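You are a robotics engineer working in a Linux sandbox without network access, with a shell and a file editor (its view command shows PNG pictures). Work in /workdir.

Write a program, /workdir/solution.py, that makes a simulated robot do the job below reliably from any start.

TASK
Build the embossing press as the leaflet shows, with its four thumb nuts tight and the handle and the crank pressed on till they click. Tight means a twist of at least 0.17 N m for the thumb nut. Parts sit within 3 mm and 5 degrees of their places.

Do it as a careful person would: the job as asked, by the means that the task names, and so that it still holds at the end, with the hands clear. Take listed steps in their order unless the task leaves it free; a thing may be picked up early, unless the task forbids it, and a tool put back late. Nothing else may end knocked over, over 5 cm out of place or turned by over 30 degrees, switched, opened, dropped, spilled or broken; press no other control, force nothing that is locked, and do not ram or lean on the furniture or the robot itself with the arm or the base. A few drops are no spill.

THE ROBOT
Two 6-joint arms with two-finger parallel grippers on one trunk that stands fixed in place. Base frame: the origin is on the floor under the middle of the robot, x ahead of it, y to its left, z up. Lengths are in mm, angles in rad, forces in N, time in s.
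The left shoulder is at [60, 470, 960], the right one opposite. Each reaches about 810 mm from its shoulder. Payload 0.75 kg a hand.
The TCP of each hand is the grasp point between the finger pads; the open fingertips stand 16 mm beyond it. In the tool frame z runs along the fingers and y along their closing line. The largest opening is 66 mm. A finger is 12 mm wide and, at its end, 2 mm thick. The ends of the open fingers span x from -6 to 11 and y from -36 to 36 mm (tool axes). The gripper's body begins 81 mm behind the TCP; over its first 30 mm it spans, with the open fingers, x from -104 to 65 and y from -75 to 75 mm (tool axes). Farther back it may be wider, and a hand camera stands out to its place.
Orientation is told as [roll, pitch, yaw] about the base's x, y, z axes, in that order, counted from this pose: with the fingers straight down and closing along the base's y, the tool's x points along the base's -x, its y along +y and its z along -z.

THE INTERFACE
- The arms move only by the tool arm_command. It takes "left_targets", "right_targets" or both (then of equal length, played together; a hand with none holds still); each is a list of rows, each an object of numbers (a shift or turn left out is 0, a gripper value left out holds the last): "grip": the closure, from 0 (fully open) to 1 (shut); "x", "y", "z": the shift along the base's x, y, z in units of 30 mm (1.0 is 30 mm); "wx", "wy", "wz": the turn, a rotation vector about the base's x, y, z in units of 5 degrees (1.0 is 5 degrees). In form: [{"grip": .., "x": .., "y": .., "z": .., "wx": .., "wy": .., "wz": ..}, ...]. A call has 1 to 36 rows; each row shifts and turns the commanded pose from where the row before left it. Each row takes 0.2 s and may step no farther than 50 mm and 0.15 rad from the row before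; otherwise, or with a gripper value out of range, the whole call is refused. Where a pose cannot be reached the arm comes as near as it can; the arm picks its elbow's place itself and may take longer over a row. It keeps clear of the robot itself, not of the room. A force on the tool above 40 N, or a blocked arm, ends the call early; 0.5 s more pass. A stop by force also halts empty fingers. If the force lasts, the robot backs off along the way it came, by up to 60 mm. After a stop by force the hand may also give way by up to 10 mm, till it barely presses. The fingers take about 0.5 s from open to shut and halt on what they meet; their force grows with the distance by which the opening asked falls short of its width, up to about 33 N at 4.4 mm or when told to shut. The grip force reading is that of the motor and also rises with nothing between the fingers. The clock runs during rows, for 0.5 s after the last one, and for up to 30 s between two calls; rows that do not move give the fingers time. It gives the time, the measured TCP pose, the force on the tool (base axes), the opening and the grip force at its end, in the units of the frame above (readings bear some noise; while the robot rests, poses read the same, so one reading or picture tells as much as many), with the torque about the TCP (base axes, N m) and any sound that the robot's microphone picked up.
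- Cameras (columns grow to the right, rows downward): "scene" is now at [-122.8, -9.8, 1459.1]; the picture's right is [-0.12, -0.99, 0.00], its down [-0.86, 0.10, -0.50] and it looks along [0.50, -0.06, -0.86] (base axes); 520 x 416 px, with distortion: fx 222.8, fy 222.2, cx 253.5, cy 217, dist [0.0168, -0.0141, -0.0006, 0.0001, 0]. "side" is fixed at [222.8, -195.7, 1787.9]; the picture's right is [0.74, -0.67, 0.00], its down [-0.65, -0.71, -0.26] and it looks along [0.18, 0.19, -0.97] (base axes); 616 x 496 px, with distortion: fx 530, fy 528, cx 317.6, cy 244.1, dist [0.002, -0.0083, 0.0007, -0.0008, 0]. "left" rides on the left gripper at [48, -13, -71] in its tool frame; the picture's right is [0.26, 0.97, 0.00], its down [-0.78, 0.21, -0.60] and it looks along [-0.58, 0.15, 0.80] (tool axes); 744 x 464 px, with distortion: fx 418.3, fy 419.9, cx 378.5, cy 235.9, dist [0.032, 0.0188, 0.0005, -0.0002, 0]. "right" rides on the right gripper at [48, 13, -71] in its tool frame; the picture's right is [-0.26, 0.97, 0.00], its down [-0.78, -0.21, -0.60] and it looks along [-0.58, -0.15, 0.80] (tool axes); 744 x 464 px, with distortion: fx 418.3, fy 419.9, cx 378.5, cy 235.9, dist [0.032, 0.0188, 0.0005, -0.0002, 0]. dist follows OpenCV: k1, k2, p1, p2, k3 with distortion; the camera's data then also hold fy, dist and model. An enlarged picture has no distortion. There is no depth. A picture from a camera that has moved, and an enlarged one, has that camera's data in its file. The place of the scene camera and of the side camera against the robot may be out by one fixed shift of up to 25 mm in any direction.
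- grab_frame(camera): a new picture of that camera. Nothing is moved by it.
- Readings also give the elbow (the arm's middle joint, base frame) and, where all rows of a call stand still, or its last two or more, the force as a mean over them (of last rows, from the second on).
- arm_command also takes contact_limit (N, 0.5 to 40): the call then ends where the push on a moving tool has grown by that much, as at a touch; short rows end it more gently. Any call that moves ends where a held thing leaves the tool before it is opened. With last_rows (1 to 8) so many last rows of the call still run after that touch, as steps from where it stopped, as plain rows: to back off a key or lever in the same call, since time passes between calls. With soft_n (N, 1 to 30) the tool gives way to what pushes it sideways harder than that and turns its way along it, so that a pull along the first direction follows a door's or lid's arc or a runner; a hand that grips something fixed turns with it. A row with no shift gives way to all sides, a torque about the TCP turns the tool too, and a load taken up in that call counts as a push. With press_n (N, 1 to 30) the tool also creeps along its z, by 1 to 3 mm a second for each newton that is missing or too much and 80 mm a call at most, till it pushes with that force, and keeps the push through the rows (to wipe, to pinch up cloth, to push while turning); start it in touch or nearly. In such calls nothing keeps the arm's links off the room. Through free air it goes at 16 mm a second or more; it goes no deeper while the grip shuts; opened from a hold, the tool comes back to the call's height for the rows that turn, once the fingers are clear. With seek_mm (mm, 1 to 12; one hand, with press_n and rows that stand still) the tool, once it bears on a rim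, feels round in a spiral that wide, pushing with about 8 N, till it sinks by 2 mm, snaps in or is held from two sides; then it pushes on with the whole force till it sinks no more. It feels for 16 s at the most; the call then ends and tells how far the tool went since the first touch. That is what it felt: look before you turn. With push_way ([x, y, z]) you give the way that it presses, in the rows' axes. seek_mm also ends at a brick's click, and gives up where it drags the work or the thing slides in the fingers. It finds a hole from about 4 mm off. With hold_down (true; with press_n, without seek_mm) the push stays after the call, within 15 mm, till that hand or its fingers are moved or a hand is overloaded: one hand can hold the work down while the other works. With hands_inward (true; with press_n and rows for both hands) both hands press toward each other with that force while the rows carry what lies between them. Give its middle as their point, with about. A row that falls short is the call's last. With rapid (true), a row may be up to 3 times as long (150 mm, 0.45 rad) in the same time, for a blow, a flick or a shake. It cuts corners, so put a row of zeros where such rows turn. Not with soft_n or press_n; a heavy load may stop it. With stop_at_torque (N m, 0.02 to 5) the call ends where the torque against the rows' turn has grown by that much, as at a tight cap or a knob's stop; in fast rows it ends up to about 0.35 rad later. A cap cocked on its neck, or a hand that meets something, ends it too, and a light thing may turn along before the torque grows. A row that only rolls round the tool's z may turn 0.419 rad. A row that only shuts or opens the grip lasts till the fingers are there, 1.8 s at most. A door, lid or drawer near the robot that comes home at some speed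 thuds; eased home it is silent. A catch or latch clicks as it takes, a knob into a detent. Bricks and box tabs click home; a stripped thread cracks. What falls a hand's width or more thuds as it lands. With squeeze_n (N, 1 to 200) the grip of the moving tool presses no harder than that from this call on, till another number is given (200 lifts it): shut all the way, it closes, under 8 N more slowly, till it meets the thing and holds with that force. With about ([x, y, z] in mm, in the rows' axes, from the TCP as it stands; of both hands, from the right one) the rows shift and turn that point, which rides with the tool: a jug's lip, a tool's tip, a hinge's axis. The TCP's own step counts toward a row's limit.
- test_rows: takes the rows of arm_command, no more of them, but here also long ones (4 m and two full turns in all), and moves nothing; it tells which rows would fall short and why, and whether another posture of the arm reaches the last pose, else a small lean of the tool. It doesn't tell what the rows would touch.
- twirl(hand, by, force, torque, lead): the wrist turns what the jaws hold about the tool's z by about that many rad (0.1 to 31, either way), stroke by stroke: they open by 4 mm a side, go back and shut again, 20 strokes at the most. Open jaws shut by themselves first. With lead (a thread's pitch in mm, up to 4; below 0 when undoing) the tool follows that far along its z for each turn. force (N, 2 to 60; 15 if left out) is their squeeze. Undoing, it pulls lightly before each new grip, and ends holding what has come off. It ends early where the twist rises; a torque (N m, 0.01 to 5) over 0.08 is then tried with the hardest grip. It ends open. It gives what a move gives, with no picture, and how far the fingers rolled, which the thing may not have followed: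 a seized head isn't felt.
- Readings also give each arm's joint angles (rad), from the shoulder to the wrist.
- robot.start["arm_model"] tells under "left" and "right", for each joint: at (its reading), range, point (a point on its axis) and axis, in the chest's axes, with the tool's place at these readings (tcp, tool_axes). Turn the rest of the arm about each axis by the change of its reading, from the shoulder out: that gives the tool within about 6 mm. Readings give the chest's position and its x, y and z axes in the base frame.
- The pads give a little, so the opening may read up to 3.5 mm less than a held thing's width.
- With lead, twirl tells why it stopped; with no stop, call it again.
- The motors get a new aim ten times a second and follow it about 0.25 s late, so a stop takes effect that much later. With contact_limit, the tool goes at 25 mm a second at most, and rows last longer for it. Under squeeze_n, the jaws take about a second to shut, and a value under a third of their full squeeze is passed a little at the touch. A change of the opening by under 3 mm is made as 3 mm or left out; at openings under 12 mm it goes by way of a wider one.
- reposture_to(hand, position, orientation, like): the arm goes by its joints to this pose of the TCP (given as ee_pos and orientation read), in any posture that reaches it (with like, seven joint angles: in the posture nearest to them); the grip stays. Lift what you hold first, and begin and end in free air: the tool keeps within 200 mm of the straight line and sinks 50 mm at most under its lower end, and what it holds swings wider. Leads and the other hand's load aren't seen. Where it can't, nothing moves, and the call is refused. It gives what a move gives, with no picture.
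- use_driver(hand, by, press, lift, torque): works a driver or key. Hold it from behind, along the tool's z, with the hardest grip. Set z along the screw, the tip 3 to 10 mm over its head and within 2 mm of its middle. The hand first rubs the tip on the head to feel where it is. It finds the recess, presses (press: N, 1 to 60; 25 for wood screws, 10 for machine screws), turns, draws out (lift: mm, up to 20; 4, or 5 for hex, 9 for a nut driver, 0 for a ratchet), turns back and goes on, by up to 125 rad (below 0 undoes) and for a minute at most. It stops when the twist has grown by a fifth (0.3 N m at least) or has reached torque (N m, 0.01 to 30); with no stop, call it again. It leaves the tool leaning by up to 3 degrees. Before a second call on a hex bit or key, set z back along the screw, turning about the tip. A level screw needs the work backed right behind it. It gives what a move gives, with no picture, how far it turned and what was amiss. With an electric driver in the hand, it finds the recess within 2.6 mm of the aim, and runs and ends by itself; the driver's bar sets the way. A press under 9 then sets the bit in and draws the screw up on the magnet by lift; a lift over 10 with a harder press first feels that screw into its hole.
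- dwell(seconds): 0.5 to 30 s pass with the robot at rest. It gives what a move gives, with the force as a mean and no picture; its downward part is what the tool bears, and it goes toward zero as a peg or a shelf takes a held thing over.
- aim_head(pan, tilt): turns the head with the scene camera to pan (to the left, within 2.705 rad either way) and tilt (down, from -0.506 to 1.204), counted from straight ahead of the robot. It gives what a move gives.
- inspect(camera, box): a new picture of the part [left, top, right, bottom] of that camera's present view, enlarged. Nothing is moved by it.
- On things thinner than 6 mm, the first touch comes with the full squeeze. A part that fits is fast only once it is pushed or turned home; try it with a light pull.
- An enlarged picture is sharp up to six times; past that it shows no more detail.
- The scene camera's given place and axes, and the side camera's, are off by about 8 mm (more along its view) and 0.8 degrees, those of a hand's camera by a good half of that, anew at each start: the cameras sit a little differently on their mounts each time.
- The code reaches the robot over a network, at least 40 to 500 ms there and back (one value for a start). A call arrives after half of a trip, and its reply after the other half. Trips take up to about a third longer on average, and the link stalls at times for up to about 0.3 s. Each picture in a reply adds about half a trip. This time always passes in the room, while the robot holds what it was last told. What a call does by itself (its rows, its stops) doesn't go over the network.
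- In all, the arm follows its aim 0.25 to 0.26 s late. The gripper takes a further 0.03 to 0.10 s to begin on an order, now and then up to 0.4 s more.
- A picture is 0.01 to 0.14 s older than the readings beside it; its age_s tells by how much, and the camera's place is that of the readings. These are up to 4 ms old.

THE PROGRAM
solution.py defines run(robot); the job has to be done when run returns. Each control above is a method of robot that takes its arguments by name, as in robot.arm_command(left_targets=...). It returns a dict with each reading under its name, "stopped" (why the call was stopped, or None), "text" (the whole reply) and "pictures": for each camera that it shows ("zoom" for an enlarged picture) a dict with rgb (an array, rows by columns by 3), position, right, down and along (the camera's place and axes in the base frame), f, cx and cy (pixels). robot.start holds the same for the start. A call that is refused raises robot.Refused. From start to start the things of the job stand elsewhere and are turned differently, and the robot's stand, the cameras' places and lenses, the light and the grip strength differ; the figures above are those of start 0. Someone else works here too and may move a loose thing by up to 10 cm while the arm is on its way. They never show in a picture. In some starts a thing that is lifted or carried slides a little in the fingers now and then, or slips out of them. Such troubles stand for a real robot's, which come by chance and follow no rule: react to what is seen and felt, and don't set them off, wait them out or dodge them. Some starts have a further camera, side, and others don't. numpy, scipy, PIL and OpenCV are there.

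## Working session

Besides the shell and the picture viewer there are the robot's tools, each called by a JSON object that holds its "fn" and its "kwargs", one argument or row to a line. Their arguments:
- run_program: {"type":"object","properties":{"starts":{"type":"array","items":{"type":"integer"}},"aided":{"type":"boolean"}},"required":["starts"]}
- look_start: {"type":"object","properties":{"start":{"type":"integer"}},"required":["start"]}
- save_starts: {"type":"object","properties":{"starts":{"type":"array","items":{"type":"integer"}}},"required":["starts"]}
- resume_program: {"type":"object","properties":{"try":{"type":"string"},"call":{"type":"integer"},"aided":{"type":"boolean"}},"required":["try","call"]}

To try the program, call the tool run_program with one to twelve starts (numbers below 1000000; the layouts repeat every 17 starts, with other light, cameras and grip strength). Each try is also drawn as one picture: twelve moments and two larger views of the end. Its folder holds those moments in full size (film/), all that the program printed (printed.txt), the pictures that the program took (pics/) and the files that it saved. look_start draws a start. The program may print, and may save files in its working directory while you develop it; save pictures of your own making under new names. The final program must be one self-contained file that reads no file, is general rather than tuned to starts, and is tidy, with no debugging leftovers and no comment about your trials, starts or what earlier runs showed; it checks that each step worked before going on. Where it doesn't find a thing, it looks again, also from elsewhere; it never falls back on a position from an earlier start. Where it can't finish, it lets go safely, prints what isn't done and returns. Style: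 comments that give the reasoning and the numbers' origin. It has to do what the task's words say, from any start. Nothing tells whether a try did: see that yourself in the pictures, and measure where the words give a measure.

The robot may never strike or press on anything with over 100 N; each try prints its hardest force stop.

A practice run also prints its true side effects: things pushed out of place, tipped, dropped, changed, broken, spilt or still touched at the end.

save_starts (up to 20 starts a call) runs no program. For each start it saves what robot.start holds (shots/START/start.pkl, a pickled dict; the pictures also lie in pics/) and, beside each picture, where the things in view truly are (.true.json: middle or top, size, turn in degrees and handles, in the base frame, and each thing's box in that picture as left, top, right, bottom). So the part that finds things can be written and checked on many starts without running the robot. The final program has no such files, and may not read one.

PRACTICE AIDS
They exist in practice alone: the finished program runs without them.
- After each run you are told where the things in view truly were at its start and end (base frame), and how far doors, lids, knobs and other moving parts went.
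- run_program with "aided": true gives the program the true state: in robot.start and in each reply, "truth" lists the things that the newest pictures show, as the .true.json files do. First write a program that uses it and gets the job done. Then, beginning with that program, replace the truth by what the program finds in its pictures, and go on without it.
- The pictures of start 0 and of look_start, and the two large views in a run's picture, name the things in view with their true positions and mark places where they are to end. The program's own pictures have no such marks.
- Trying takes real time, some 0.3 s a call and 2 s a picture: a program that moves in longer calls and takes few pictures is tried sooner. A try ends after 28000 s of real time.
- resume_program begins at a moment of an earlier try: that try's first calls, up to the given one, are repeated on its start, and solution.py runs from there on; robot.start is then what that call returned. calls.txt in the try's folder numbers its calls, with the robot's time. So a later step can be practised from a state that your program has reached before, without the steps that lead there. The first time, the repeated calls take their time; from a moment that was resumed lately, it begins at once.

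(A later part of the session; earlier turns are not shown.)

```bash
cd /workdir && cat src/i_plan.py
```

```text
# ----------------------------------------------------------------------------------------------
# Moving about without touching anything, and finding places to look from.
# ----------------------------------------------------------------------------------------------

# The robot's own deck, and the end of the workplace on the right, where a wall is near.
ROOM = [box((-200, 185), (-700, 700), (500, 835), "black", pitch=60),
        box((-200, 1000), (-900, -640), (500, 1600), "white", pitch=60)]
# A hand as a few balls (middle and radius), which is enough to keep the two arms apart.
HAND_BALLS = np.array([(3, 0, -10, 38), (0, 0, -55, 60), (0, 45, -100, 50), (0, -45, -100, 50), (-70, 0, -110, 55),
                       (45, 0, -90, 45), (0, 0, -160, 55)], float)
NUDGED, SHOVED = spread(0.4, 0.02, 0.02, 0.25), spread(3, 0.05, 0.05, 2.5)     # of a thing that stands level
NOWHERE = -1e4 * Z      # where a missing part is kept, out of everything's way


def cloud(solids, every=1):
    """Balls (middle and radius) along the solids' edges and the rods' axes."""
    clouds = [solid.edges[::every, [0, 1, 2, 12]] for solid in solids]
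    for solid, dots in zip(solids, clouds):
        if len(dots) and dots[-1, 3] > 3:       # so that they don't bulge out of a rod's ends
            dots[:, 3] = np.clip(depth_in([solid], dots[:, :3]), 0, dots[:, 3])
    return np.concatenate(clouds)


def gap(solids, T, points):
    """The least distance (negative: overlap) between solids at pose T and a cloud, up to 25 mm."""
    local, least = apply(inv(T), points[:, :3]), 25.0
    for solid in solids:
        near = ((local > solid.corners.min(0) - 40) & (local < solid.corners.max(0) + 40)).all(1)
        if near.any():
            least = min(least, (-depth_in([solid], local[near]) - points[near, 3]).min())
    return least


class Obstacles:
    def __init__(self, solids):
        self.solids, self.points = solids, cloud(solids, 2)
        self.lows, self.highs = (np.array([end(s.corners, 0) for s in solids]) for end in (np.min, np.max))

    def clearance(self, movers, T):
        """How near the movers, given in the axes of T, come to these solids or the table."""
        points = cloud(movers, 2)
        points[:, :3] = apply(T, points[:, :3])
        low, high = points[:, :3].min(0) - 40, points[:, :3].max(0) + 40
        near = itertools.compress(self.solids, ((self.highs > low) & (self.lows < high)).all(1))
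        return min(apply(T, corners_of(movers))[:, 2].min() - TABLE, gap(near, np.eye(4), points),
                   gap(movers, T, self.points[((self.points[:, :3] > low) & (self.points[:, :3] < high)).all(1)]))


def balls(arm, q):
    T, joints, _ = arm.chain.links(q + arm.zeros)
    limbs = np.r_[np.linspace(joints[1], joints[2], 5), np.linspace(joints[2], joints[4], 7)]
    return np.r_[np.c_[apply(T, HAND_BALLS[:, :3]), HAND_BALLS[:, 3]], np.c_[limbs, np.full(len(limbs), 55)]]


def apart(first, second):
    return (norm(first[:, None, :3] - second[:, :3]) - first[:, None, 3] - second[:, 3]).min()


def backed(T, distance):
    return T @ pose(-Z * distance)


def lean_of(T):
    return np.arccos(np.clip(-T[..., 2, 2], -1, 1))


def inward(arm, T):
    return unit((arm.chain.shoulder - apply(T, arm.chain.wrist_in_tool)) * (1, 1, 0))


def within_reach(arm, T):
    """The pose, moved toward the shoulder or away from it as far as is needed to reach it."""
    poses = np.array([shifted(T, inward(arm, T) * d) for d in sorted(range(-100, 200, 10), key=abs)])
    return poses[np.argmax(arm.postures(poses)[1] > 0.02)]


def strain(q, room):
    """A cost for postures in which fine moves are poor: near an end, or with the forearm rolled over."""
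    return np.where(room > 0.05, 10 * np.maximum(0.3 - room, 0) + 2 * np.maximum(np.abs(q[..., 3]) - 1.6, 0), np.inf)


def sweep(arm, start, end):
    """Postures that go by the joints from one posture to another, at some 170 mm a second."""
    far = norm(arm.chain.pose(end)[:3, 3] - arm.chain.pose(start)[:3, 3])
    return list(np.linspace(start, end, int(max(far / 35, np.abs(end - start).max() / 0.13)) + 2))


class Mover(Survey):
    def other(self, arm):
        return self.arms[arm is self.arms[0]]

    def obstacles(self, *but):
        return Obstacles([s for part in self.parts if part not in (self.table, *but) for s in part.body] + ROOM)

    def route(self, arm, goal, opening):
        """The clearest way to the goal, and by how many mm it lacks room: direct if that is free,
        else rising first and coming down at the end, else also drawing in toward the shoulder."""
        movers = fingers(opening) + PALM + (placed(arm.held.solids, arm.held.local) if arm.held else [])
        obstacles, others = self.obstacles(arm.held), balls(self.other(arm), self.other(arm).q)

        def room(q):
            return min(obstacles.clearance(movers, arm.pose_at(q)), apart(balls(arm, q), others))

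        ends = [(T[:3, 3], room(arm.postures(T)[0]) - 1.5) for T in (arm.T, goal)]
        low, high = sorted((arm.T[2, 3], goal[2, 3]))
        best = (np.inf, None)

        def way_out(T, height, pull):
            over = within_reach(arm, shifted(T, Z * (height - T[2, 3]))) if T[2, 3] < height else T
            inner = within_reach(arm, shifted(over, pull * inward(arm, over)))
            path = [arm.postures(T)[0]]
            for start, end in ((T, over), (over, inner)):       # through a straight wrist, only the joints' way leads
                if norm(start[:3, 3] - end[:3, 3]) > 1 and arm.reaches(end, 0):
                    path += arm.line(end, start, pitch=22) or sweep(arm, path[-1], arm.postures(end)[0])
            return path

        for pull, height in itertools.product((0, 120, 240), (low, high + 25, high + 70, high + 120, high + 190)):
            up, down = way_out(arm.T, height, pull), way_out(goal, height, pull)
            up[0] = arm.q
            path, lack = up[1:-1] + sweep(arm, up[-1], down[-1]) + down[::-1], 0
            # A moving arm trails and cuts corners, so it wants 18 mm of room except near the two ends.
            for q in path:
                place = arm.pose_at(q)[:3, 3]
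                lack = max(lack, min(18, *(slack + 0.15 * norm(place - end) for end, slack in ends)) - room(q))
                if lack >= best[0]:
                    break
            else:
                best = (lack, path)
            if lack == 0:
                break
        return best

    def travel(self, arm, goal, opening=None):
        """Bring the tool to a pose through free air; the other arm makes way if need be."""
        if not arm.reaches(goal, 0.0):
            raise NoWay(f"the {arm.name} arm doesn't reach")
        other, widest = self.other(arm), max(arm.opening, opening or 0)
        if apart(balls(arm, arm.postures(goal)[0]), balls(other, other.q)) < 15:
            self.park(other)
        lack, path = self.route(arm, goal, widest)
        if lack > 6 and not other.busy and self.base is not None:
            arm.busy, was_busy = True, arm.busy
            with suppress(NoWay):
                self.park(other)
            arm.busy = was_busy
            lack, path = self.route(arm, goal, widest)
        if lack > 13:
            raise NoWay(f"the {arm.name} arm has no free way")
        arm.play(path, opening=opening)
        if not arm.aligned:
            arm.align()

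    def park(self, arm):
        """Beside the head camera's view of the table, and high above all that is on it."""
        goal = pose((300, arm.side * 400, 1080), DOWN)
        if arm.busy:
            raise NoWay("the arms are in each other's way")
        if arm.miss(goal) > 20:
            self.travel(arm, goal)

    def eye_poses(self, arm, point):
        """Tool poses all round from which the hand's camera looks at the point between its open fingers."""
        rolls = np.array([turn(Z * roll * DEG) @ turn(-X * 0.15) @ inv(arm.camera.local) for roll in range(0, 360, 15)])
        for distance, elevation, azimuth in itertools.product((260, 320, 400), (22, 34, 48), range(0, 360, 15)):
            along = rot(Z * azimuth * DEG) @ rot(Y * elevation * DEG) @ X
            right = unit(np.cross(along, Z))
            poses = pose(point - distance * along, np.c_[right, np.cross(along, right), along]) @ rolls
            costs = strain(*arm.postures(poses)) + 2 * lean_of(poses)
            if costs.min() < 2.6:
                yield poses[costs.argmin()]

    def watch(self, arm, point, things, facing=ORIGIN, shun=()):
        """Put the hand's camera where it sees most of the things, across the other hand's line of
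        sight and along the facing direction, and clear of the postures that the other arm will take."""
        other, camera = self.other(arm), arm.camera
        obstacles, hand = self.obstacles(), fingers(WIDEST) + PALM
        others = np.concatenate([balls(other, q) for q in (other.q, *shun)])
        scored = []
        for T in self.eye_poses(arm, point):
            q = arm.postures(T)[0]
            if T[2, 3] < TABLE + 60 or apart(balls(arm, q), others) < 30 or obstacles.clearance(hand, T) < 20:
                continue
            lens = Pinhole(T @ camera.local, camera.f, camera.centre, camera.size)
            sight = unit(point - lens.eye)
            score = (0.6 * abs(sight @ facing) - 0.5 * abs(sight @ unit(point - other.camera.T[:3, 3])) + 0.4 * sight[2]
                     - 0.04 * np.abs(q - arm.q).max() - norm(point - lens.eye) / 600)
            scored.append((score, T, lens))
        blinds = placed(fingers(other.opening), other.T) + placed(PALM, other.T)
        screens = [blinds + [s for part in self.parts if part is not thing and part.kind not in GROUND for s in part.body]
                   for thing in things]

        def worth(score, _, lens):
            shares = [len(Outline(lens, t.solids, t.T, near_sight(lens, s, t.corners), 10 ** 6).points) / len(cloud(t.solids))
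                      for t, s in zip(things, screens)]
            return score + 2.5 * np.mean(np.sqrt(shares))

        for _, goal, _ in sorted(sorted(scored, key=lambda s: -s[0])[:16], key=lambda s: -worth(*s)):
            with suppress(NoWay):
                return self.travel(arm, goal, WIDEST)
        raise NoWay(f"the {arm.name} hand finds no place to look from")

    def look_down(self, arm, point, distance, roll=0.0, lean=0.0):
        """Put the hand's camera over the point, the hand leaning no more than its reach asks."""
        outward = point - arm.chain.shoulder
        obstacles = self.obstacles()
        for angle in np.arange(lean, 1.2, 0.1):
            T = pose(axes=rot(Z * np.arctan2(outward[1], outward[0])) @ rot(-Y * angle) @ DOWN @ rot(Z * roll))
            T = shifted(T, point - apply(T @ arm.camera.local, distance * unit((0, -0.15, 1))))
            if arm.reaches(T, 0.15) and obstacles.clearance(fingers(WIDEST) + PALM, T) > 20:
                return self.travel(arm, T, WIDEST)
        raise NoWay(f"the {arm.name} hand finds no place to look from")

    def tiles(self):
        """The workplace in three overlapping pictures of about 1 mm a pixel."""
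        return [self.head.look(np.array([(500, y + side * 285, TABLE) for side in SIDES])) for y in (270, -50, -370)]

    def survey(self):
        """Calibrate the hands' cameras, and find everything with the head's."""
        for arm in self.arms:       # the fingers' outlines against the bright wall tell where the camera sits
            self.travel(arm, pose((520, arm.side * 330, 1180), rot(-1.1 * Y) @ DOWN))
            for opening in (WIDEST, 20):
                arm.grip(opening)
                arm.fingers.solids = fingers(arm.opening)
                self.see(arm.camera.look(), arm.fingers)
            arm.grip(WIDEST)
            self.park(arm)
        self.robot.aim_head(pan=0.0, tilt=0.9)
        picture = self.robot.grab_frame(camera="scene")["pictures"]["scene"]
        self.head = self.belief.add(Camera(self.robot, "scene", picture, camera_pose(picture)), spread(14, 16, 0.6, 0.6))
        tiles, wide = self.tiles(), self.head.look(np.r_[WORKPLACE, WORKPLACE[2:] + Z * 300])
        for views in (tiles[1:2], tiles, [wide]):
            self.take_stock(views, {"base": 1})
        if not self.parts:
            raise Trouble("the base isn't in sight")
        self.base = self.parts[0]
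        self.furniture(tiles, wide)
        for views, rests in ((tiles[::2], 1), (tiles, 5)):
            self.take_stock(views, KIT, rests)
        for kind, count in KIT.items():     # what is hidden now is looked for when its turn comes
            for _ in range(count - len(self.of_kind(kind))):
                self.new_part(kind, shifted(self.trays[0].T, NOWHERE)).lost = True

    def calibrate(self):
        """Views of the base from several postures tell the joints' zero errors."""
        self.find_lost("base")
        for arm in self.arms:
            for roll, lean in ((0, 0), (1.2, 0.3), (-1.2, 0)):
                self.look_down(arm, apply(self.base.T, Z * 30), 290, roll, lean)
                self.check_base(arm)
            self.park(arm)

    def check_base(self, arm, *moves):
        if not self.see(arm.camera.look(), self.base, *moves):
            self.lose(self.base)

    def lose(self, part):
        part.lost = True
        raise Trouble(f"the {part.kind} isn't where it should be")

    def refind(self, part):
        """Look for a part that isn't where it was thought to be: round that place, then all over
        the table, then with the hands' cameras behind the press and the trays' tall parts."""
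        for arm in self.arms:
            self.park(arm)
        was = np.r_[part.middle[:2], TABLE + 20]
        if not (part.middle[2] > TABLE and self.see(self.head.look(part.corners, 40), part, NUDGED, least=0.7)):
            self.belief.put(part, pose(was + NOWHERE), np.eye(6))
            found = next((f for views in self.searching_views(was) for f in self.best_found(views, part.kind, 1, 5, part)), None)
            if found is None:
                raise Trouble(f"the {part.kind} is nowhere to be seen")
            self.adopt(part, *found)
        part.lost = False

    def searching_views(self, place):
        yield [self.head.look(place[None], 130)]
        yield self.tiles()
        behind = [apply(tray_.T, (70, side * 70, 20)) for tray_ in self.trays for side in SIDES]
        for point in (place, np.r_[self.base.T[:2, 3] + (110, 0), TABLE], *behind):
            arm = min(self.arms, key=lambda a: norm(a.chain.shoulder - point) + 1000 * (a.held is not None))
            with suppress(Trouble):
                self.look_down(arm, point, 360)
                yield [arm.camera.look()]

    def find_lost(self, kind):
        for part in self.parts:
            if part.lost and part.kind in ("base", kind):
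                self.refind(part)
```

```bash
cd /workdir && cat src/j_hands.py src/k_base.py
```

```text
# ----------------------------------------------------------------------------------------------
# Ways to hold each part, and plans that bring it from where it lies to where it belongs. Where no
# grasp suits both ends, the part is set down on the way and taken anew, by either arm.
# ----------------------------------------------------------------------------------------------

PAD = np.array([3.65, 0, 12])       # the middle of where the fingertips touch, in the tool's axes
STEEPEST = 70 * DEG                 # at more lean the hand's body comes too near the table
ALL_ROUND, FROM_ABOVE = np.arange(-180, 180, 7.5), np.arange(-60, 61, 7.5)
# What a part may do in the fingers: creep, slide a little, or swing round.
SLIPS = spread(0.2, 0.2, 0.3, 0.3), spread(2, 3, 3, 3), spread(4, 6, 10, 6)


class Grasp:
    """The tool's pose in a part's axes: its pads at a point, closing along y when yaw is 0,
    leaning about the closing line, and tipped across it (degrees)."""

    def __init__(self, point, width, yaw=0.0, lean=0.0, tip=0.0, cost=0.0, pad=PAD):
        axes = rot(Z * yaw * DEG) @ DOWN @ rot(X * tip * DEG) @ rot(Y * lean * DEG)
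        self.T, self.width, self.cost = pose(point, axes) @ pose(-pad), width, cost


def pinches(axis, width, points, cost=0.0, tips=(0, -5, 5, -10, 10), leans=ALL_ROUND):
    """Grasps on two flat faces across an axis. The fingers' faces slant by 5.6 degrees, so a small tip is harmless."""
    return [Grasp(point, width, 90 * (axis is X) + half, lean, 90 * (axis is Z) + tip, cost + (tip / 6) ** 2)
            for point in points for half in (0, 180) for tip in tips for lean in leans]


def round_pinches(width, points, depth, tips, leans=FROM_ABOVE, cost=0.0):
    """Grasps on a rod along x, with the pads that far past its axis."""
    return [Grasp(point, width, half, lean, tip, cost, PAD - Z * depth)
            for point in points for half in (0, 180) for tip in tips for lean in leans]


def roller_grasps(width):
    return (round_pinches(width, [ORIGIN], 4, range(-30, 31, 10))
            + round_pinches(width, [ORIGIN], 1, range(-50, 51, 5), FROM_ABOVE[4:-4], 1))


def plate_grasps(tip):
    """An upright finger would meet the brass roller, so the hand is tipped away from it and holds
    the plate by one upper and one lower edge, the upper one 4 mm from the fingertip."""
    pad = PAD - Z * (22 * np.sin(abs(tip) * DEG) - 5 * np.cos(tip * DEG))
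    return [Grasp((0, 0, 36), 42.5, half, lean, tip, pad=pad) for half in (0, 180) for lean in FROM_ABOVE[3:-3]]


GRASPS = {
    "frame": pinches(X, 16, [(0, b * STUD_Y, 55) for b in SIDES]) + pinches(Y, 22.8, [(0, b * 24.6, 60) for b in SIDES], 1),
    "block": pinches(X, 23.2, [(0, 0, 14)]) + pinches(X, 23.2, [(0, 0, 16.5)], 0.5) + pinches(Y, 34, [(0, 0, 14)], 6, [0]),
    "pad": pinches(X, 23.2, [(0, 0, 9)], leans=FROM_ABOVE) + pinches(X, 23.2, [(0, 0, 6)], 1),
    "steel roller": roller_grasps(27),
    "brass roller": roller_grasps(26.4),
    "guard": pinches(Y, 41, [(0, 0, 62), (0, 0, 68)]) + pinches(X, 17, [(0, b * 18, 70) for b in SIDES], 3, [0]),
    "feed plate": plate_grasps(27) + plate_grasps(-27) + pinches(Y, 44, [(0, 0, 35)], leans=FROM_ABOVE),
    "bridge": pinches(Y, 44, [(0, 0, 3)], leans=FROM_ABOVE) + pinches(Y, 44, [(0, 0, 5)], 0.3, leans=FROM_ABOVE),
    "nut": [Grasp((0, 0, 6.5 + abs(lean) / 20), 23.6, yaw, lean) for yaw in range(0, 360, 15) for lean in FROM_ABOVE]
           + [Grasp((0, 0, 9), 23.6, yaw, lean, cost=2) for yaw in range(0, 360, 30) for lean in range(-180, 180, 15)],
    "handle": pinches(Y, 14, [(0, 0, 26)], leans=FROM_ABOVE)
              + pinches(Z, 9.7, [(x, 2 * b, 26) for x in (0, -8, 8) for b in SIDES], tips=(0, -7, 7))
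              + pinches(X, 15.6, [(a * 30, b, z) for a, b in PAIRS for z in (6, 8)], tips=[0]),
    "crank": round_pinches(16, [(11, 0, 0)], 0, range(-20, 21, 10), ALL_ROUND[12:-11])
             + round_pinches(15.6, [(36, 0, -33)], -1, range(-180, 180, 10)),
}
# Which side may be up when a part is set down, if not just its top.
STANDS = {"block": [Z, Y], "nut": [Z, X], "crank": RESTS["crank"][::2], "handle": [Y, -Y]}
FINGER_CORNERS, PALM_CORNERS = corners_of(fingers(0)), corners_of(PALM)


@functools.cache
def grasps_for(kind):
    """Those grasps in which the hand meets the part with its pads alone."""
    part = cloud(SHAPES[kind], 2)
    return [grasp for grasp in GRASPS[kind] if gap(fingers(grasp.width + 4) + PALM, grasp.T, part) > 0]


class Halt:
    """A pose at which a part is taken or let go, and the shift by which it leaves or comes."""

    def __init__(self, T, away=30 * Z, spare=9.0, toll=0.0, floor=TABLE):
        self.T, self.poses, self.floor = T, np.array([T, shifted(T, away)]), floor
        self.spare, self.toll = spare, toll     # how far the fingers must be able to open, and a cost

    def floor_room(self, grips, widths):
        up = self.T[2] @ grips
        tips = (up[:, :3] @ FINGER_CORNERS.T).min(1) - np.abs(up[:, 1]) * (widths + self.spare) / 2
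        return up[:, 3] - self.floor + np.minimum(tips, (up[:, :3] @ PALM_CORNERS.T).min(1) - 8)


def swung(part, angle):
    """Where a part is when fingers that came askew, and so wider open, have turned it by shutting (degrees)."""
    return Halt(pose(part.middle, rot(Z * angle * DEG)) @ shifted(part.T, -part.middle), spare=9 + 0.7 * abs(angle))


def cramp(room):
    """The cost of having only so much room; the soft arm puts up with a little overlap."""
    return np.where(room > -2.5, 2 * np.maximum(1.5 - room, 0), np.inf)


def cheapest(costs, tolls, goals, legs):
    """The cheapest way from halt 0 to one of the halts 1 to goals, given what each hold costs at
    each halt: its cost, and for each leg the first halt, the hold and the last halt."""
    spent = np.array([0] + [np.inf] * (len(costs) - 1), costs.dtype)
    ways, best = [[]] * len(costs), (np.inf, [])
    for _ in range(legs):
        taken = spent[:, None] + costs
        source = taken.argmin(0)
        brought = taken.min(0) + costs
        spent = brought.min(1) + tolls
        ways = [ways[source[hold]] + [(source[hold], hold, halt)] for halt, hold in enumerate(brought.argmin(1))]
        best = min(best, *zip(spent[1:1 + goals], ways[1:]), key=lambda way: way[0])
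        spent[:1 + goals] = np.inf
    return best


def hand_room(obstacles, T, opening):
    """The hand's clearance; its body is less well placed than its fingertips and wants 6 mm more."""
    return min(obstacles.clearance(fingers(opening), T), obstacles.clearance(PALM, T) - 6)


class Floor:
    """How far each place on the table is from its edges and from the given things, in cells of 2 mm."""

    def __init__(self, survey, things):
        cells = WORKPLACE[0] + 2 * np.mgrid[:310, :620, :1].T[0]
        behind = cells[..., 0] > max(tray_.corners[:, 0].max() for tray_ in survey.trays)      # not the job's room
        free = (survey.on_table(cells) & ~behind).astype(np.uint8).copy()
        for thing in (thing for thing in things if not thing.lost):
            cv2.fillConvexPoly(free, cv2.convexHull(((thing.corners - WORKPLACE[0])[:, :2] / 2).astype(np.int32)), 0)
        self.distance = 2 * (cv2.distanceTransform(free, cv2.DIST_L2, 5) - cv2.distanceTransform(1 - free, cv2.DIST_L2, 5))

    def room(self, x, y):
        return self.distance[np.clip((y - WORKPLACE[0, 1]) / 2, 0, 619).astype(int),
                             np.clip((x - WORKPLACE[0, 0]) / 2, 0, 309).astype(int)]


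class Hands(Mover):
    def __init__(self, robot):
        super().__init__(robot)
        self.setbacks, self.chance = 0, np.random.default_rng(0)

    def holding_costs(self, poses, grips):
        """For each arm and each of the grips (tool poses), what it costs to hold a thing at all these poses."""
        leans = lean_of(poses[0] @ grips)
        usable = leans < STEEPEST
        tools = poses[:, None] @ grips[usable]
        tools = np.r_[tools, backed(tools[:1], 55)]
        costs = np.full((2, len(grips)), np.inf)
        for row, arm in zip(costs, self.arms):
            q, room = arm.postures(tools)
            jumps = np.where(np.abs(q - q[0]).max((0, 2), initial=0) < 2.5, 0, np.inf)    # round the end of a joint's range
            row[usable] = strain(q, room).max(0) + jumps + 2 * leans[usable] + 2 * leans[usable] ** 2
        return costs

    def spots(self, part, *shun):
        """A few free and level places to set the part down at, in all turns. The far part of the
        left tray and all of the right one bear holders, so they aren't used."""
        radius = norm(part.corners - part.middle).max()
        floor = Floor(self, [p for p in (*self.parts, *shun) if p not in (part, self.table, self.trays[0])])
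        places = np.mgrid[280:660:15, -300:420:15, :1].reshape(3, -1).T
        room = floor.room(places[:, 0], places[:, 1]) - radius
        far = np.max([norm((places - arm.chain.shoulder)[:, :2]) for arm in self.arms], axis=0)
        chosen = []
        for index in np.argsort(0.15 * far - np.minimum(room, 45)):
            place = places[index]
            if room[index] > 12 and len(chosen) < 10 and all(norm(place[:2] - other[:2]) > 60 for other, _ in chosen):
                level, plain = self.ground(place + radius * np.array([X, Y, -X, -Y]))
                if plain and (level == TABLE or apply(inv(self.trays[0].T), place)[0] + radius < 52):
                    chosen.append((place + Z * level, 0.06 * max(45 - room[index], 0)))
        return [Halt(resting(part.kind, up, place, yaw * DEG), toll=toll, floor=place[2])
                for place, toll in chosen for up in STANDS.get(part.kind, [Z]) for yaw in range(0, 360, 20)]

    def plan(self, part, goals, spots=(), swing=0):
        """The cost of the best way to one of the goals, and its first leg: arm, grasp and where it ends.
        Clearances are slow to work out, so only those of the way that looks best are, till it stays best."""
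        grasps, halts = list(grasps_for(part.kind)), [swung(part, swing), *goals, *spots]
        checked = {(0, len(grasps))}
        if part.holder in self.arms:
            grasps.append(Grasp(ORIGIN, part.holder.opening + 1))
            grasps[-1].T = inv(part.local)
        grips, widths = np.array([grasp.T for grasp in grasps]), np.array([grasp.width for grasp in grasps])
        own = np.array([grasp.cost for grasp in grasps]) + self.chance.random(len(grasps)) * min(self.setbacks, 3)
        costs = np.array([self.holding_costs(halt.poses, grips) + own / 2 for halt in halts], np.float32)
        over_floor = np.array([cramp(halt.floor_room(grips, widths)) for halt in halts])
        costs += over_floor[:, None]
        obstacles, tolls = [self.obstacles(), self.obstacles(part)], np.array([8 + halt.toll for halt in halts], np.float32)
        while len(checked) < 1500:
            total, legs = cheapest(costs.reshape(len(halts), -1), tolls, len(goals), 4 if spots else 1)
            fresh = {(halt, hold % len(grasps)) for first, hold, last in legs for halt in (first, last)} - checked
            if not legs:
                break
            if not fresh:
                side, index = divmod(legs[0][1], len(grasps))
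                return total, self.arms[side], grasps[index], halts[legs[0][2]]
            for halt, index in fresh:
                grasp = grasps[index]
                room = hand_room(obstacles[min(halt, 1)], halts[halt].T @ grasp.T, grasp.width + halts[halt].spare)
                costs[halt, :, index] += max(cramp(room) - over_floor[halt, index] - 2 * (halt > len(goals)), 0)
            checked |= fresh
        return np.inf, None, None, None

    def fetch(self, parts, goals):
        """Get the handiest of these parts into a grasp that suits one of the goals: gives the arm and that goal."""
        for _ in range(6):
            (cost, *leg), part = min(((self.plan(part, goals), part) for part in parts), key=lambda p: p[0][0])
            swing, spots = 0, self.spots(part) if cost > 20 else ()      # two easy legs cost 20
            for angle in (0, -15, 15, -30, 30, -45, 45):
                if cost > (45 if angle else 20):
                    other, *first = self.plan(part, goals, spots, angle)
                    if other + abs(angle) / 3 < cost:
                        cost, leg, swing = other + abs(angle) / 3, first, angle
            if cost == np.inf:
                break
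            arm, grasp, halt = leg
            if arm.held is not part:
                self.take(arm, part, grasp, swing)
            if halt in goals:
                return arm, halt
            self.put_down(arm, halt.T)
            parts = [part]
        raise Trouble(f"there is no way to take the {parts[0].kind}")

    def standoff(self, arm, T):
        """A pose behind T at which the fingers can open wide, so that the camera sees what is between them."""
        obstacles = self.obstacles()
        poses = [backed(T, distance) for distance in (55, 75, 100, 40)]
        return max(poses, key=lambda P: min(hand_room(obstacles, P, WIDEST), 8) - 100 * (not arm.reaches(P)))

    def close_on(self, arm, part, grasp, swing=0):
        """Look at the part from nearby, go in round it, and shut the fingers."""
        planned = swung(part, swing).T @ grasp.T
        self.travel(arm, self.standoff(arm, planned), WIDEST)
        if not self.see(arm.camera.look(part.corners, 15), part, NUDGED, spread(5, 3, 6, 8)):
            self.lose(part)
        halt, obstacles = swung(part, swing), self.obstacles()
        goal = halt.T @ grasp.T
        spare = max(halt.spare + np.array([5, 2, -1]), key=lambda s: min(hand_room(obstacles, goal, grasp.width + s), 2))
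        if hand_room(obstacles, goal, grasp.width + spare) < -3 or norm(goal[:3, 3] - planned[:3, 3]) > 25:
            raise Trouble(f"the {part.kind} lies otherwise than it seemed")
        arm.slide(backed(goal, max(norm(arm.T[:3, 3] - goal[:3, 3]) - 15, 25)), pitch=5, opening=grasp.width + spare)
        arm.slide(backed(goal, 2), pitch=5)
        arm.settle(goal, 0.9)
        arm.grip(0, FULL_SQUEEZE)
        if abs(arm.opening + 1 - grasp.width) > 3.5:        # the pads give by about 1 mm
            self.belief.unsettle(part, SHOVED)
            raise Trouble(f"the fingers missed the {part.kind}")

    def take(self, arm, part, grasp, swing):
        self.close_on(arm, part, grasp, swing)
        self.belief.put(part, swung(part, swing).T, spread(1.2 + abs(swing) / 10, 1, 2, 2), arm)
        arm.held, arm.width = part, arm.opening
        self.lift(arm)
        self.see(arm.camera.look(part.corners, 10), part, *SLIPS)

    def lift(self, arm, way=Z):
        """Draw the held part straight out till it is clear of everything."""
        part, obstacles = arm.held, self.obstacles(arm.held)
        rise = next((h for h in range(25, 125, 10) if obstacles.clearance(part.solids, shifted(part.T, way * h)) > 6), 125)
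        arm.slide(within_reach(arm, shifted(arm.T, way * rise)), pitch=4, free=False)

    def let_go(self, arm):
        """Take the strain off, open a little, and draw the fingers back before they open wide."""
        arm.relax()
        arm.grip(arm.opening + 7)
        arm.held = None
        goal = within_reach(arm, self.standoff(arm, arm.T))
        arm.slide(within_reach(arm, backed(arm.T, 20)), pitch=4, free=False)
        arm.slide(goal)
        arm.grip(WIDEST)

    def put_down(self, arm, T):
        part = arm.held
        self.travel(arm, within_reach(arm, shifted(T, Z * 25) @ inv(part.local)))
        self.see(arm.camera.look(part.corners, 10), part, *SLIPS)
        arm.settle(shifted(T, Z * 8) @ inv(part.local), 2)
        arm.slide(shifted(T, -Z * 1.5) @ inv(part.local), pitch=2.5, free=False)
        self.belief.put(part, T, spread(2, 0.5, 0.5, 3))
        self.let_go(arm)
        if not self.see(arm.camera.look(part.corners, 15), part, NUDGED, spread(6, 1, 3, 12)):
            self.lose(part)


# ----------------------------------------------------------------------------------------------
# Setting the base where both arms reach all of it. It is too heavy to lift, so it is drawn along
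# by a stud and follows like a trailer. Places on the table are complex numbers here.
# ----------------------------------------------------------------------------------------------

STUDS = [complex(a * STUD_X, b * STUD_Y) for a, b in PAIRS]
FOOT = np.array([complex(x, y) for x in np.linspace(-102, 84, 11) for y in np.linspace(-62, 62, 8)
                 if x in (-102, 84) or abs(y) == 62])
HANDIEST = 345 + 10j        # midway between the arms, and as near to them as the robot's deck allows the hands


def trail(stud, angle, run):
    """Where the base goes (places and headings, in its own axes) on an arc of that turn and length.
    Friction acts at about 60 mm from the plate's middle, so the point that can't go sideways lies
    60 ** 2 / r behind the middle when the stud is r ahead of it."""
    middle, shares = FOOT.mean(), np.linspace(0, 1, 7)
    ahead = (stud - middle) / abs(stud - middle)
    axle = middle - ahead * 60 ** 2 / abs(stud - middle)
    headings = np.exp(1j * angle * shares)
    chords = run * shares * np.sinc(angle * shares / (2 * np.pi)) * np.sqrt(headings)
    return axle + ahead * chords - axle * headings, headings


def on_top(place, heading):
    return flat_pose(place.real, place.imag, TABLE, np.angle(heading))


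DRAGS = list(itertools.product(STUDS, np.arange(-80, 81, 10) * DEG, range(-120, 121, 20)))
TRAILS = np.array([trail(*drag) for drag in DRAGS])


def stud_grasps(stud):
    grasps = [Grasp((stud.real, stud.imag, z), 6, yaw, lean, cost=z / 15)
              for z in (36, 56) for yaw in range(0, 360, 20) for lean in range(-45, 46, 15)]
    hand, base = fingers(20) + PALM, cloud(SHAPES["base"], 2)
    return [grasp for grasp in grasps if gap(hand, grasp.T, base) > 4]


class Bench(Hands):
    def stand_for_press(self, floor):
        """The handiest free place. The crank's end points at the right shoulder: the arms are stiff
        only along their reach, and so each can also lean as its parts let it."""
        places = (np.arange(330, 620, 5)[:, None] + 1j * np.arange(-200, 100, 5)).ravel()
        headings = complex(*self.arms[1].chain.shoulder[:2]) - places
        headings /= np.abs(headings)
        feet = places[:, None] + headings[:, None] * FOOT
        best = np.argmin(np.abs(places - HANDIEST) + 10 * np.maximum(18 - floor.room(feet.real, feet.imag).min(1), 0))
        return places[best], headings[best]

    def hold_for(self, index, grasps):
        """The best arm and grasp for a drag, with their cost."""
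        poses = np.array([self.base.T @ shifted(on_top(*state), -Z * TABLE) for state in TRAILS[index].T[::2]])
        costs = self.holding_costs(poses, np.array([g.T for g in grasps])) + [g.cost for g in grasps]
        side, best = np.unravel_index(costs.argmin(), costs.shape)
        return costs.min(), self.arms[side], grasps[best], poses

    def next_drag(self, floor, goal, facing):
        """The first of up to four drags that bring the base to the goal, by a beam search; None if it is there."""
        def left(places, headings):
            return np.abs(places - goal) / 10 + np.abs(np.angle(headings / facing)) / (6 * DEG)

        def room(places, headings):
            feet = places[..., None] + headings[..., None] * FOOT
            return floor.room(feet.real, feet.imag).min(-1)

        places, headings = np.array([[complex(*self.base.T[:2, 3])], [np.exp(1j * yaw_of(self.base.T))]])
        best = (left(places, headings)[0] + 0.3 * max(10 - room(places, headings)[0], 0), None)
        studs = np.array([drag[0] for drag in DRAGS])
        efforts = 2 + np.abs(np.diff(TRAILS[:, 0] + TRAILS[:, 1] * studs[:, None])).sum(1) / 150
        grasps, obstacles = {stud: stud_grasps(stud) for stud in STUDS}, self.obstacles(self.base)
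        spent, firsts, holds = np.zeros(1), None, {}
        for _ in range(4):
            ends = places[:, None] + headings[:, None] * TRAILS[:, 0, -1], headings[:, None] * TRAILS[:, 1, -1]
            source, drag = np.divmod(np.argsort(spent[:, None] + efforts + left(*ends), axis=None)[:6000], len(DRAGS))
            places, headings = (places[source, None] + headings[source, None] * TRAILS[drag, 0],
                                headings[source, None] * TRAILS[drag, 1])
            # The base strays from its arc by up to 15 mm, so less room than that costs ever more.
            spent = spent[source] + efforts[drag] + (np.maximum(16 - room(places, headings)[:, 1:], 0) ** 2).mean(1) / 8
            places, headings = places[:, -1], headings[:, -1]
            keep = np.argsort(spent + left(places, headings))[:150]
            if firsts is None:
                for k in keep:
                    cost, arm, grasp, poses = self.hold_for(drag[k], grasps[studs[drag[k]]])
                    holds[drag[k]] = (arm, grasp, TRAILS[drag[k]])
                    spent[k] += 0.3 * cost - 1 if min(hand_room(obstacles, T @ grasp.T, 20) for T in poses) > 8 else np.inf
            firsts = (drag if firsts is None else firsts[source])[keep]
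            places, headings, spent = places[keep], headings[keep], spent[keep]
            totals = spent + left(places, headings)
            if totals.min() < best[0]:
                best = (totals.min(), holds[firsts[totals.argmin()]])
        return best[1]

    def drag(self, arm, grasp, states):
        self.close_on(arm, self.base, grasp)
        tools = [self.base.T @ shifted(on_top(*state), -Z * TABLE) @ grasp.T for state in states.T]
        try:
            for start, goal in zip(tools, tools[1:]):       # the bare base slides at about 5 N
                path = arm.line(goal, start, pitch=7, room=-0.1)
                if path:
                    arm.play(path, free=False, push=5 * unit(goal[:3, 3] - start[:3, 3]))
        finally:
            T = arm.T @ inv(grasp.T)
            self.belief.put(self.base, flat_pose(*T[:2, 3], TABLE, yaw_of(T)), spread(6, 0.05, 0.05, 5))
        self.let_go(arm)
        self.look_down(arm, apply(self.base.T, Z * 30), 290)
        self.check_base(arm, NUDGED, spread(15, 0.01, 0.01, 12))

    def clear_bench(self):
        """Move the parts that lie on the table where the base has to pass or to stand."""
        place = self.stand_for_press(Floor(self, self.trays))[0]
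        way = [Thing("base", on_top(at, np.exp(1j * yaw))) for yaw in np.arange(0, 360, 30) * DEG
               for at in np.linspace(complex(*self.base.T[:2, 3]), place, 3)]
        swept = [s for thing in way for s in thing.body[:1]]
        for part in sorted(self.parts, key=lambda part: part.holder is None):
            if part.kind in KIT and (part.holder or (self.ground(part.corners)[0] < TABLE + TRAY_FLOOR
                                                     and gap(swept, np.eye(4), cloud(part.body)) < 10)):
                self.find_lost(part.kind)
                arm, halt = self.fetch([part], self.spots(part, *way))
                self.put_down(arm, halt.T)

    def set_base(self):
        self.find_lost("base")
        for _ in range(10):
            floor = Floor(self, [part for part in self.parts if part not in (self.base, self.table)])
            hold = self.next_drag(floor, *self.stand_for_press(floor))
            if hold is None:
                break
            self.drag(*hold)
```

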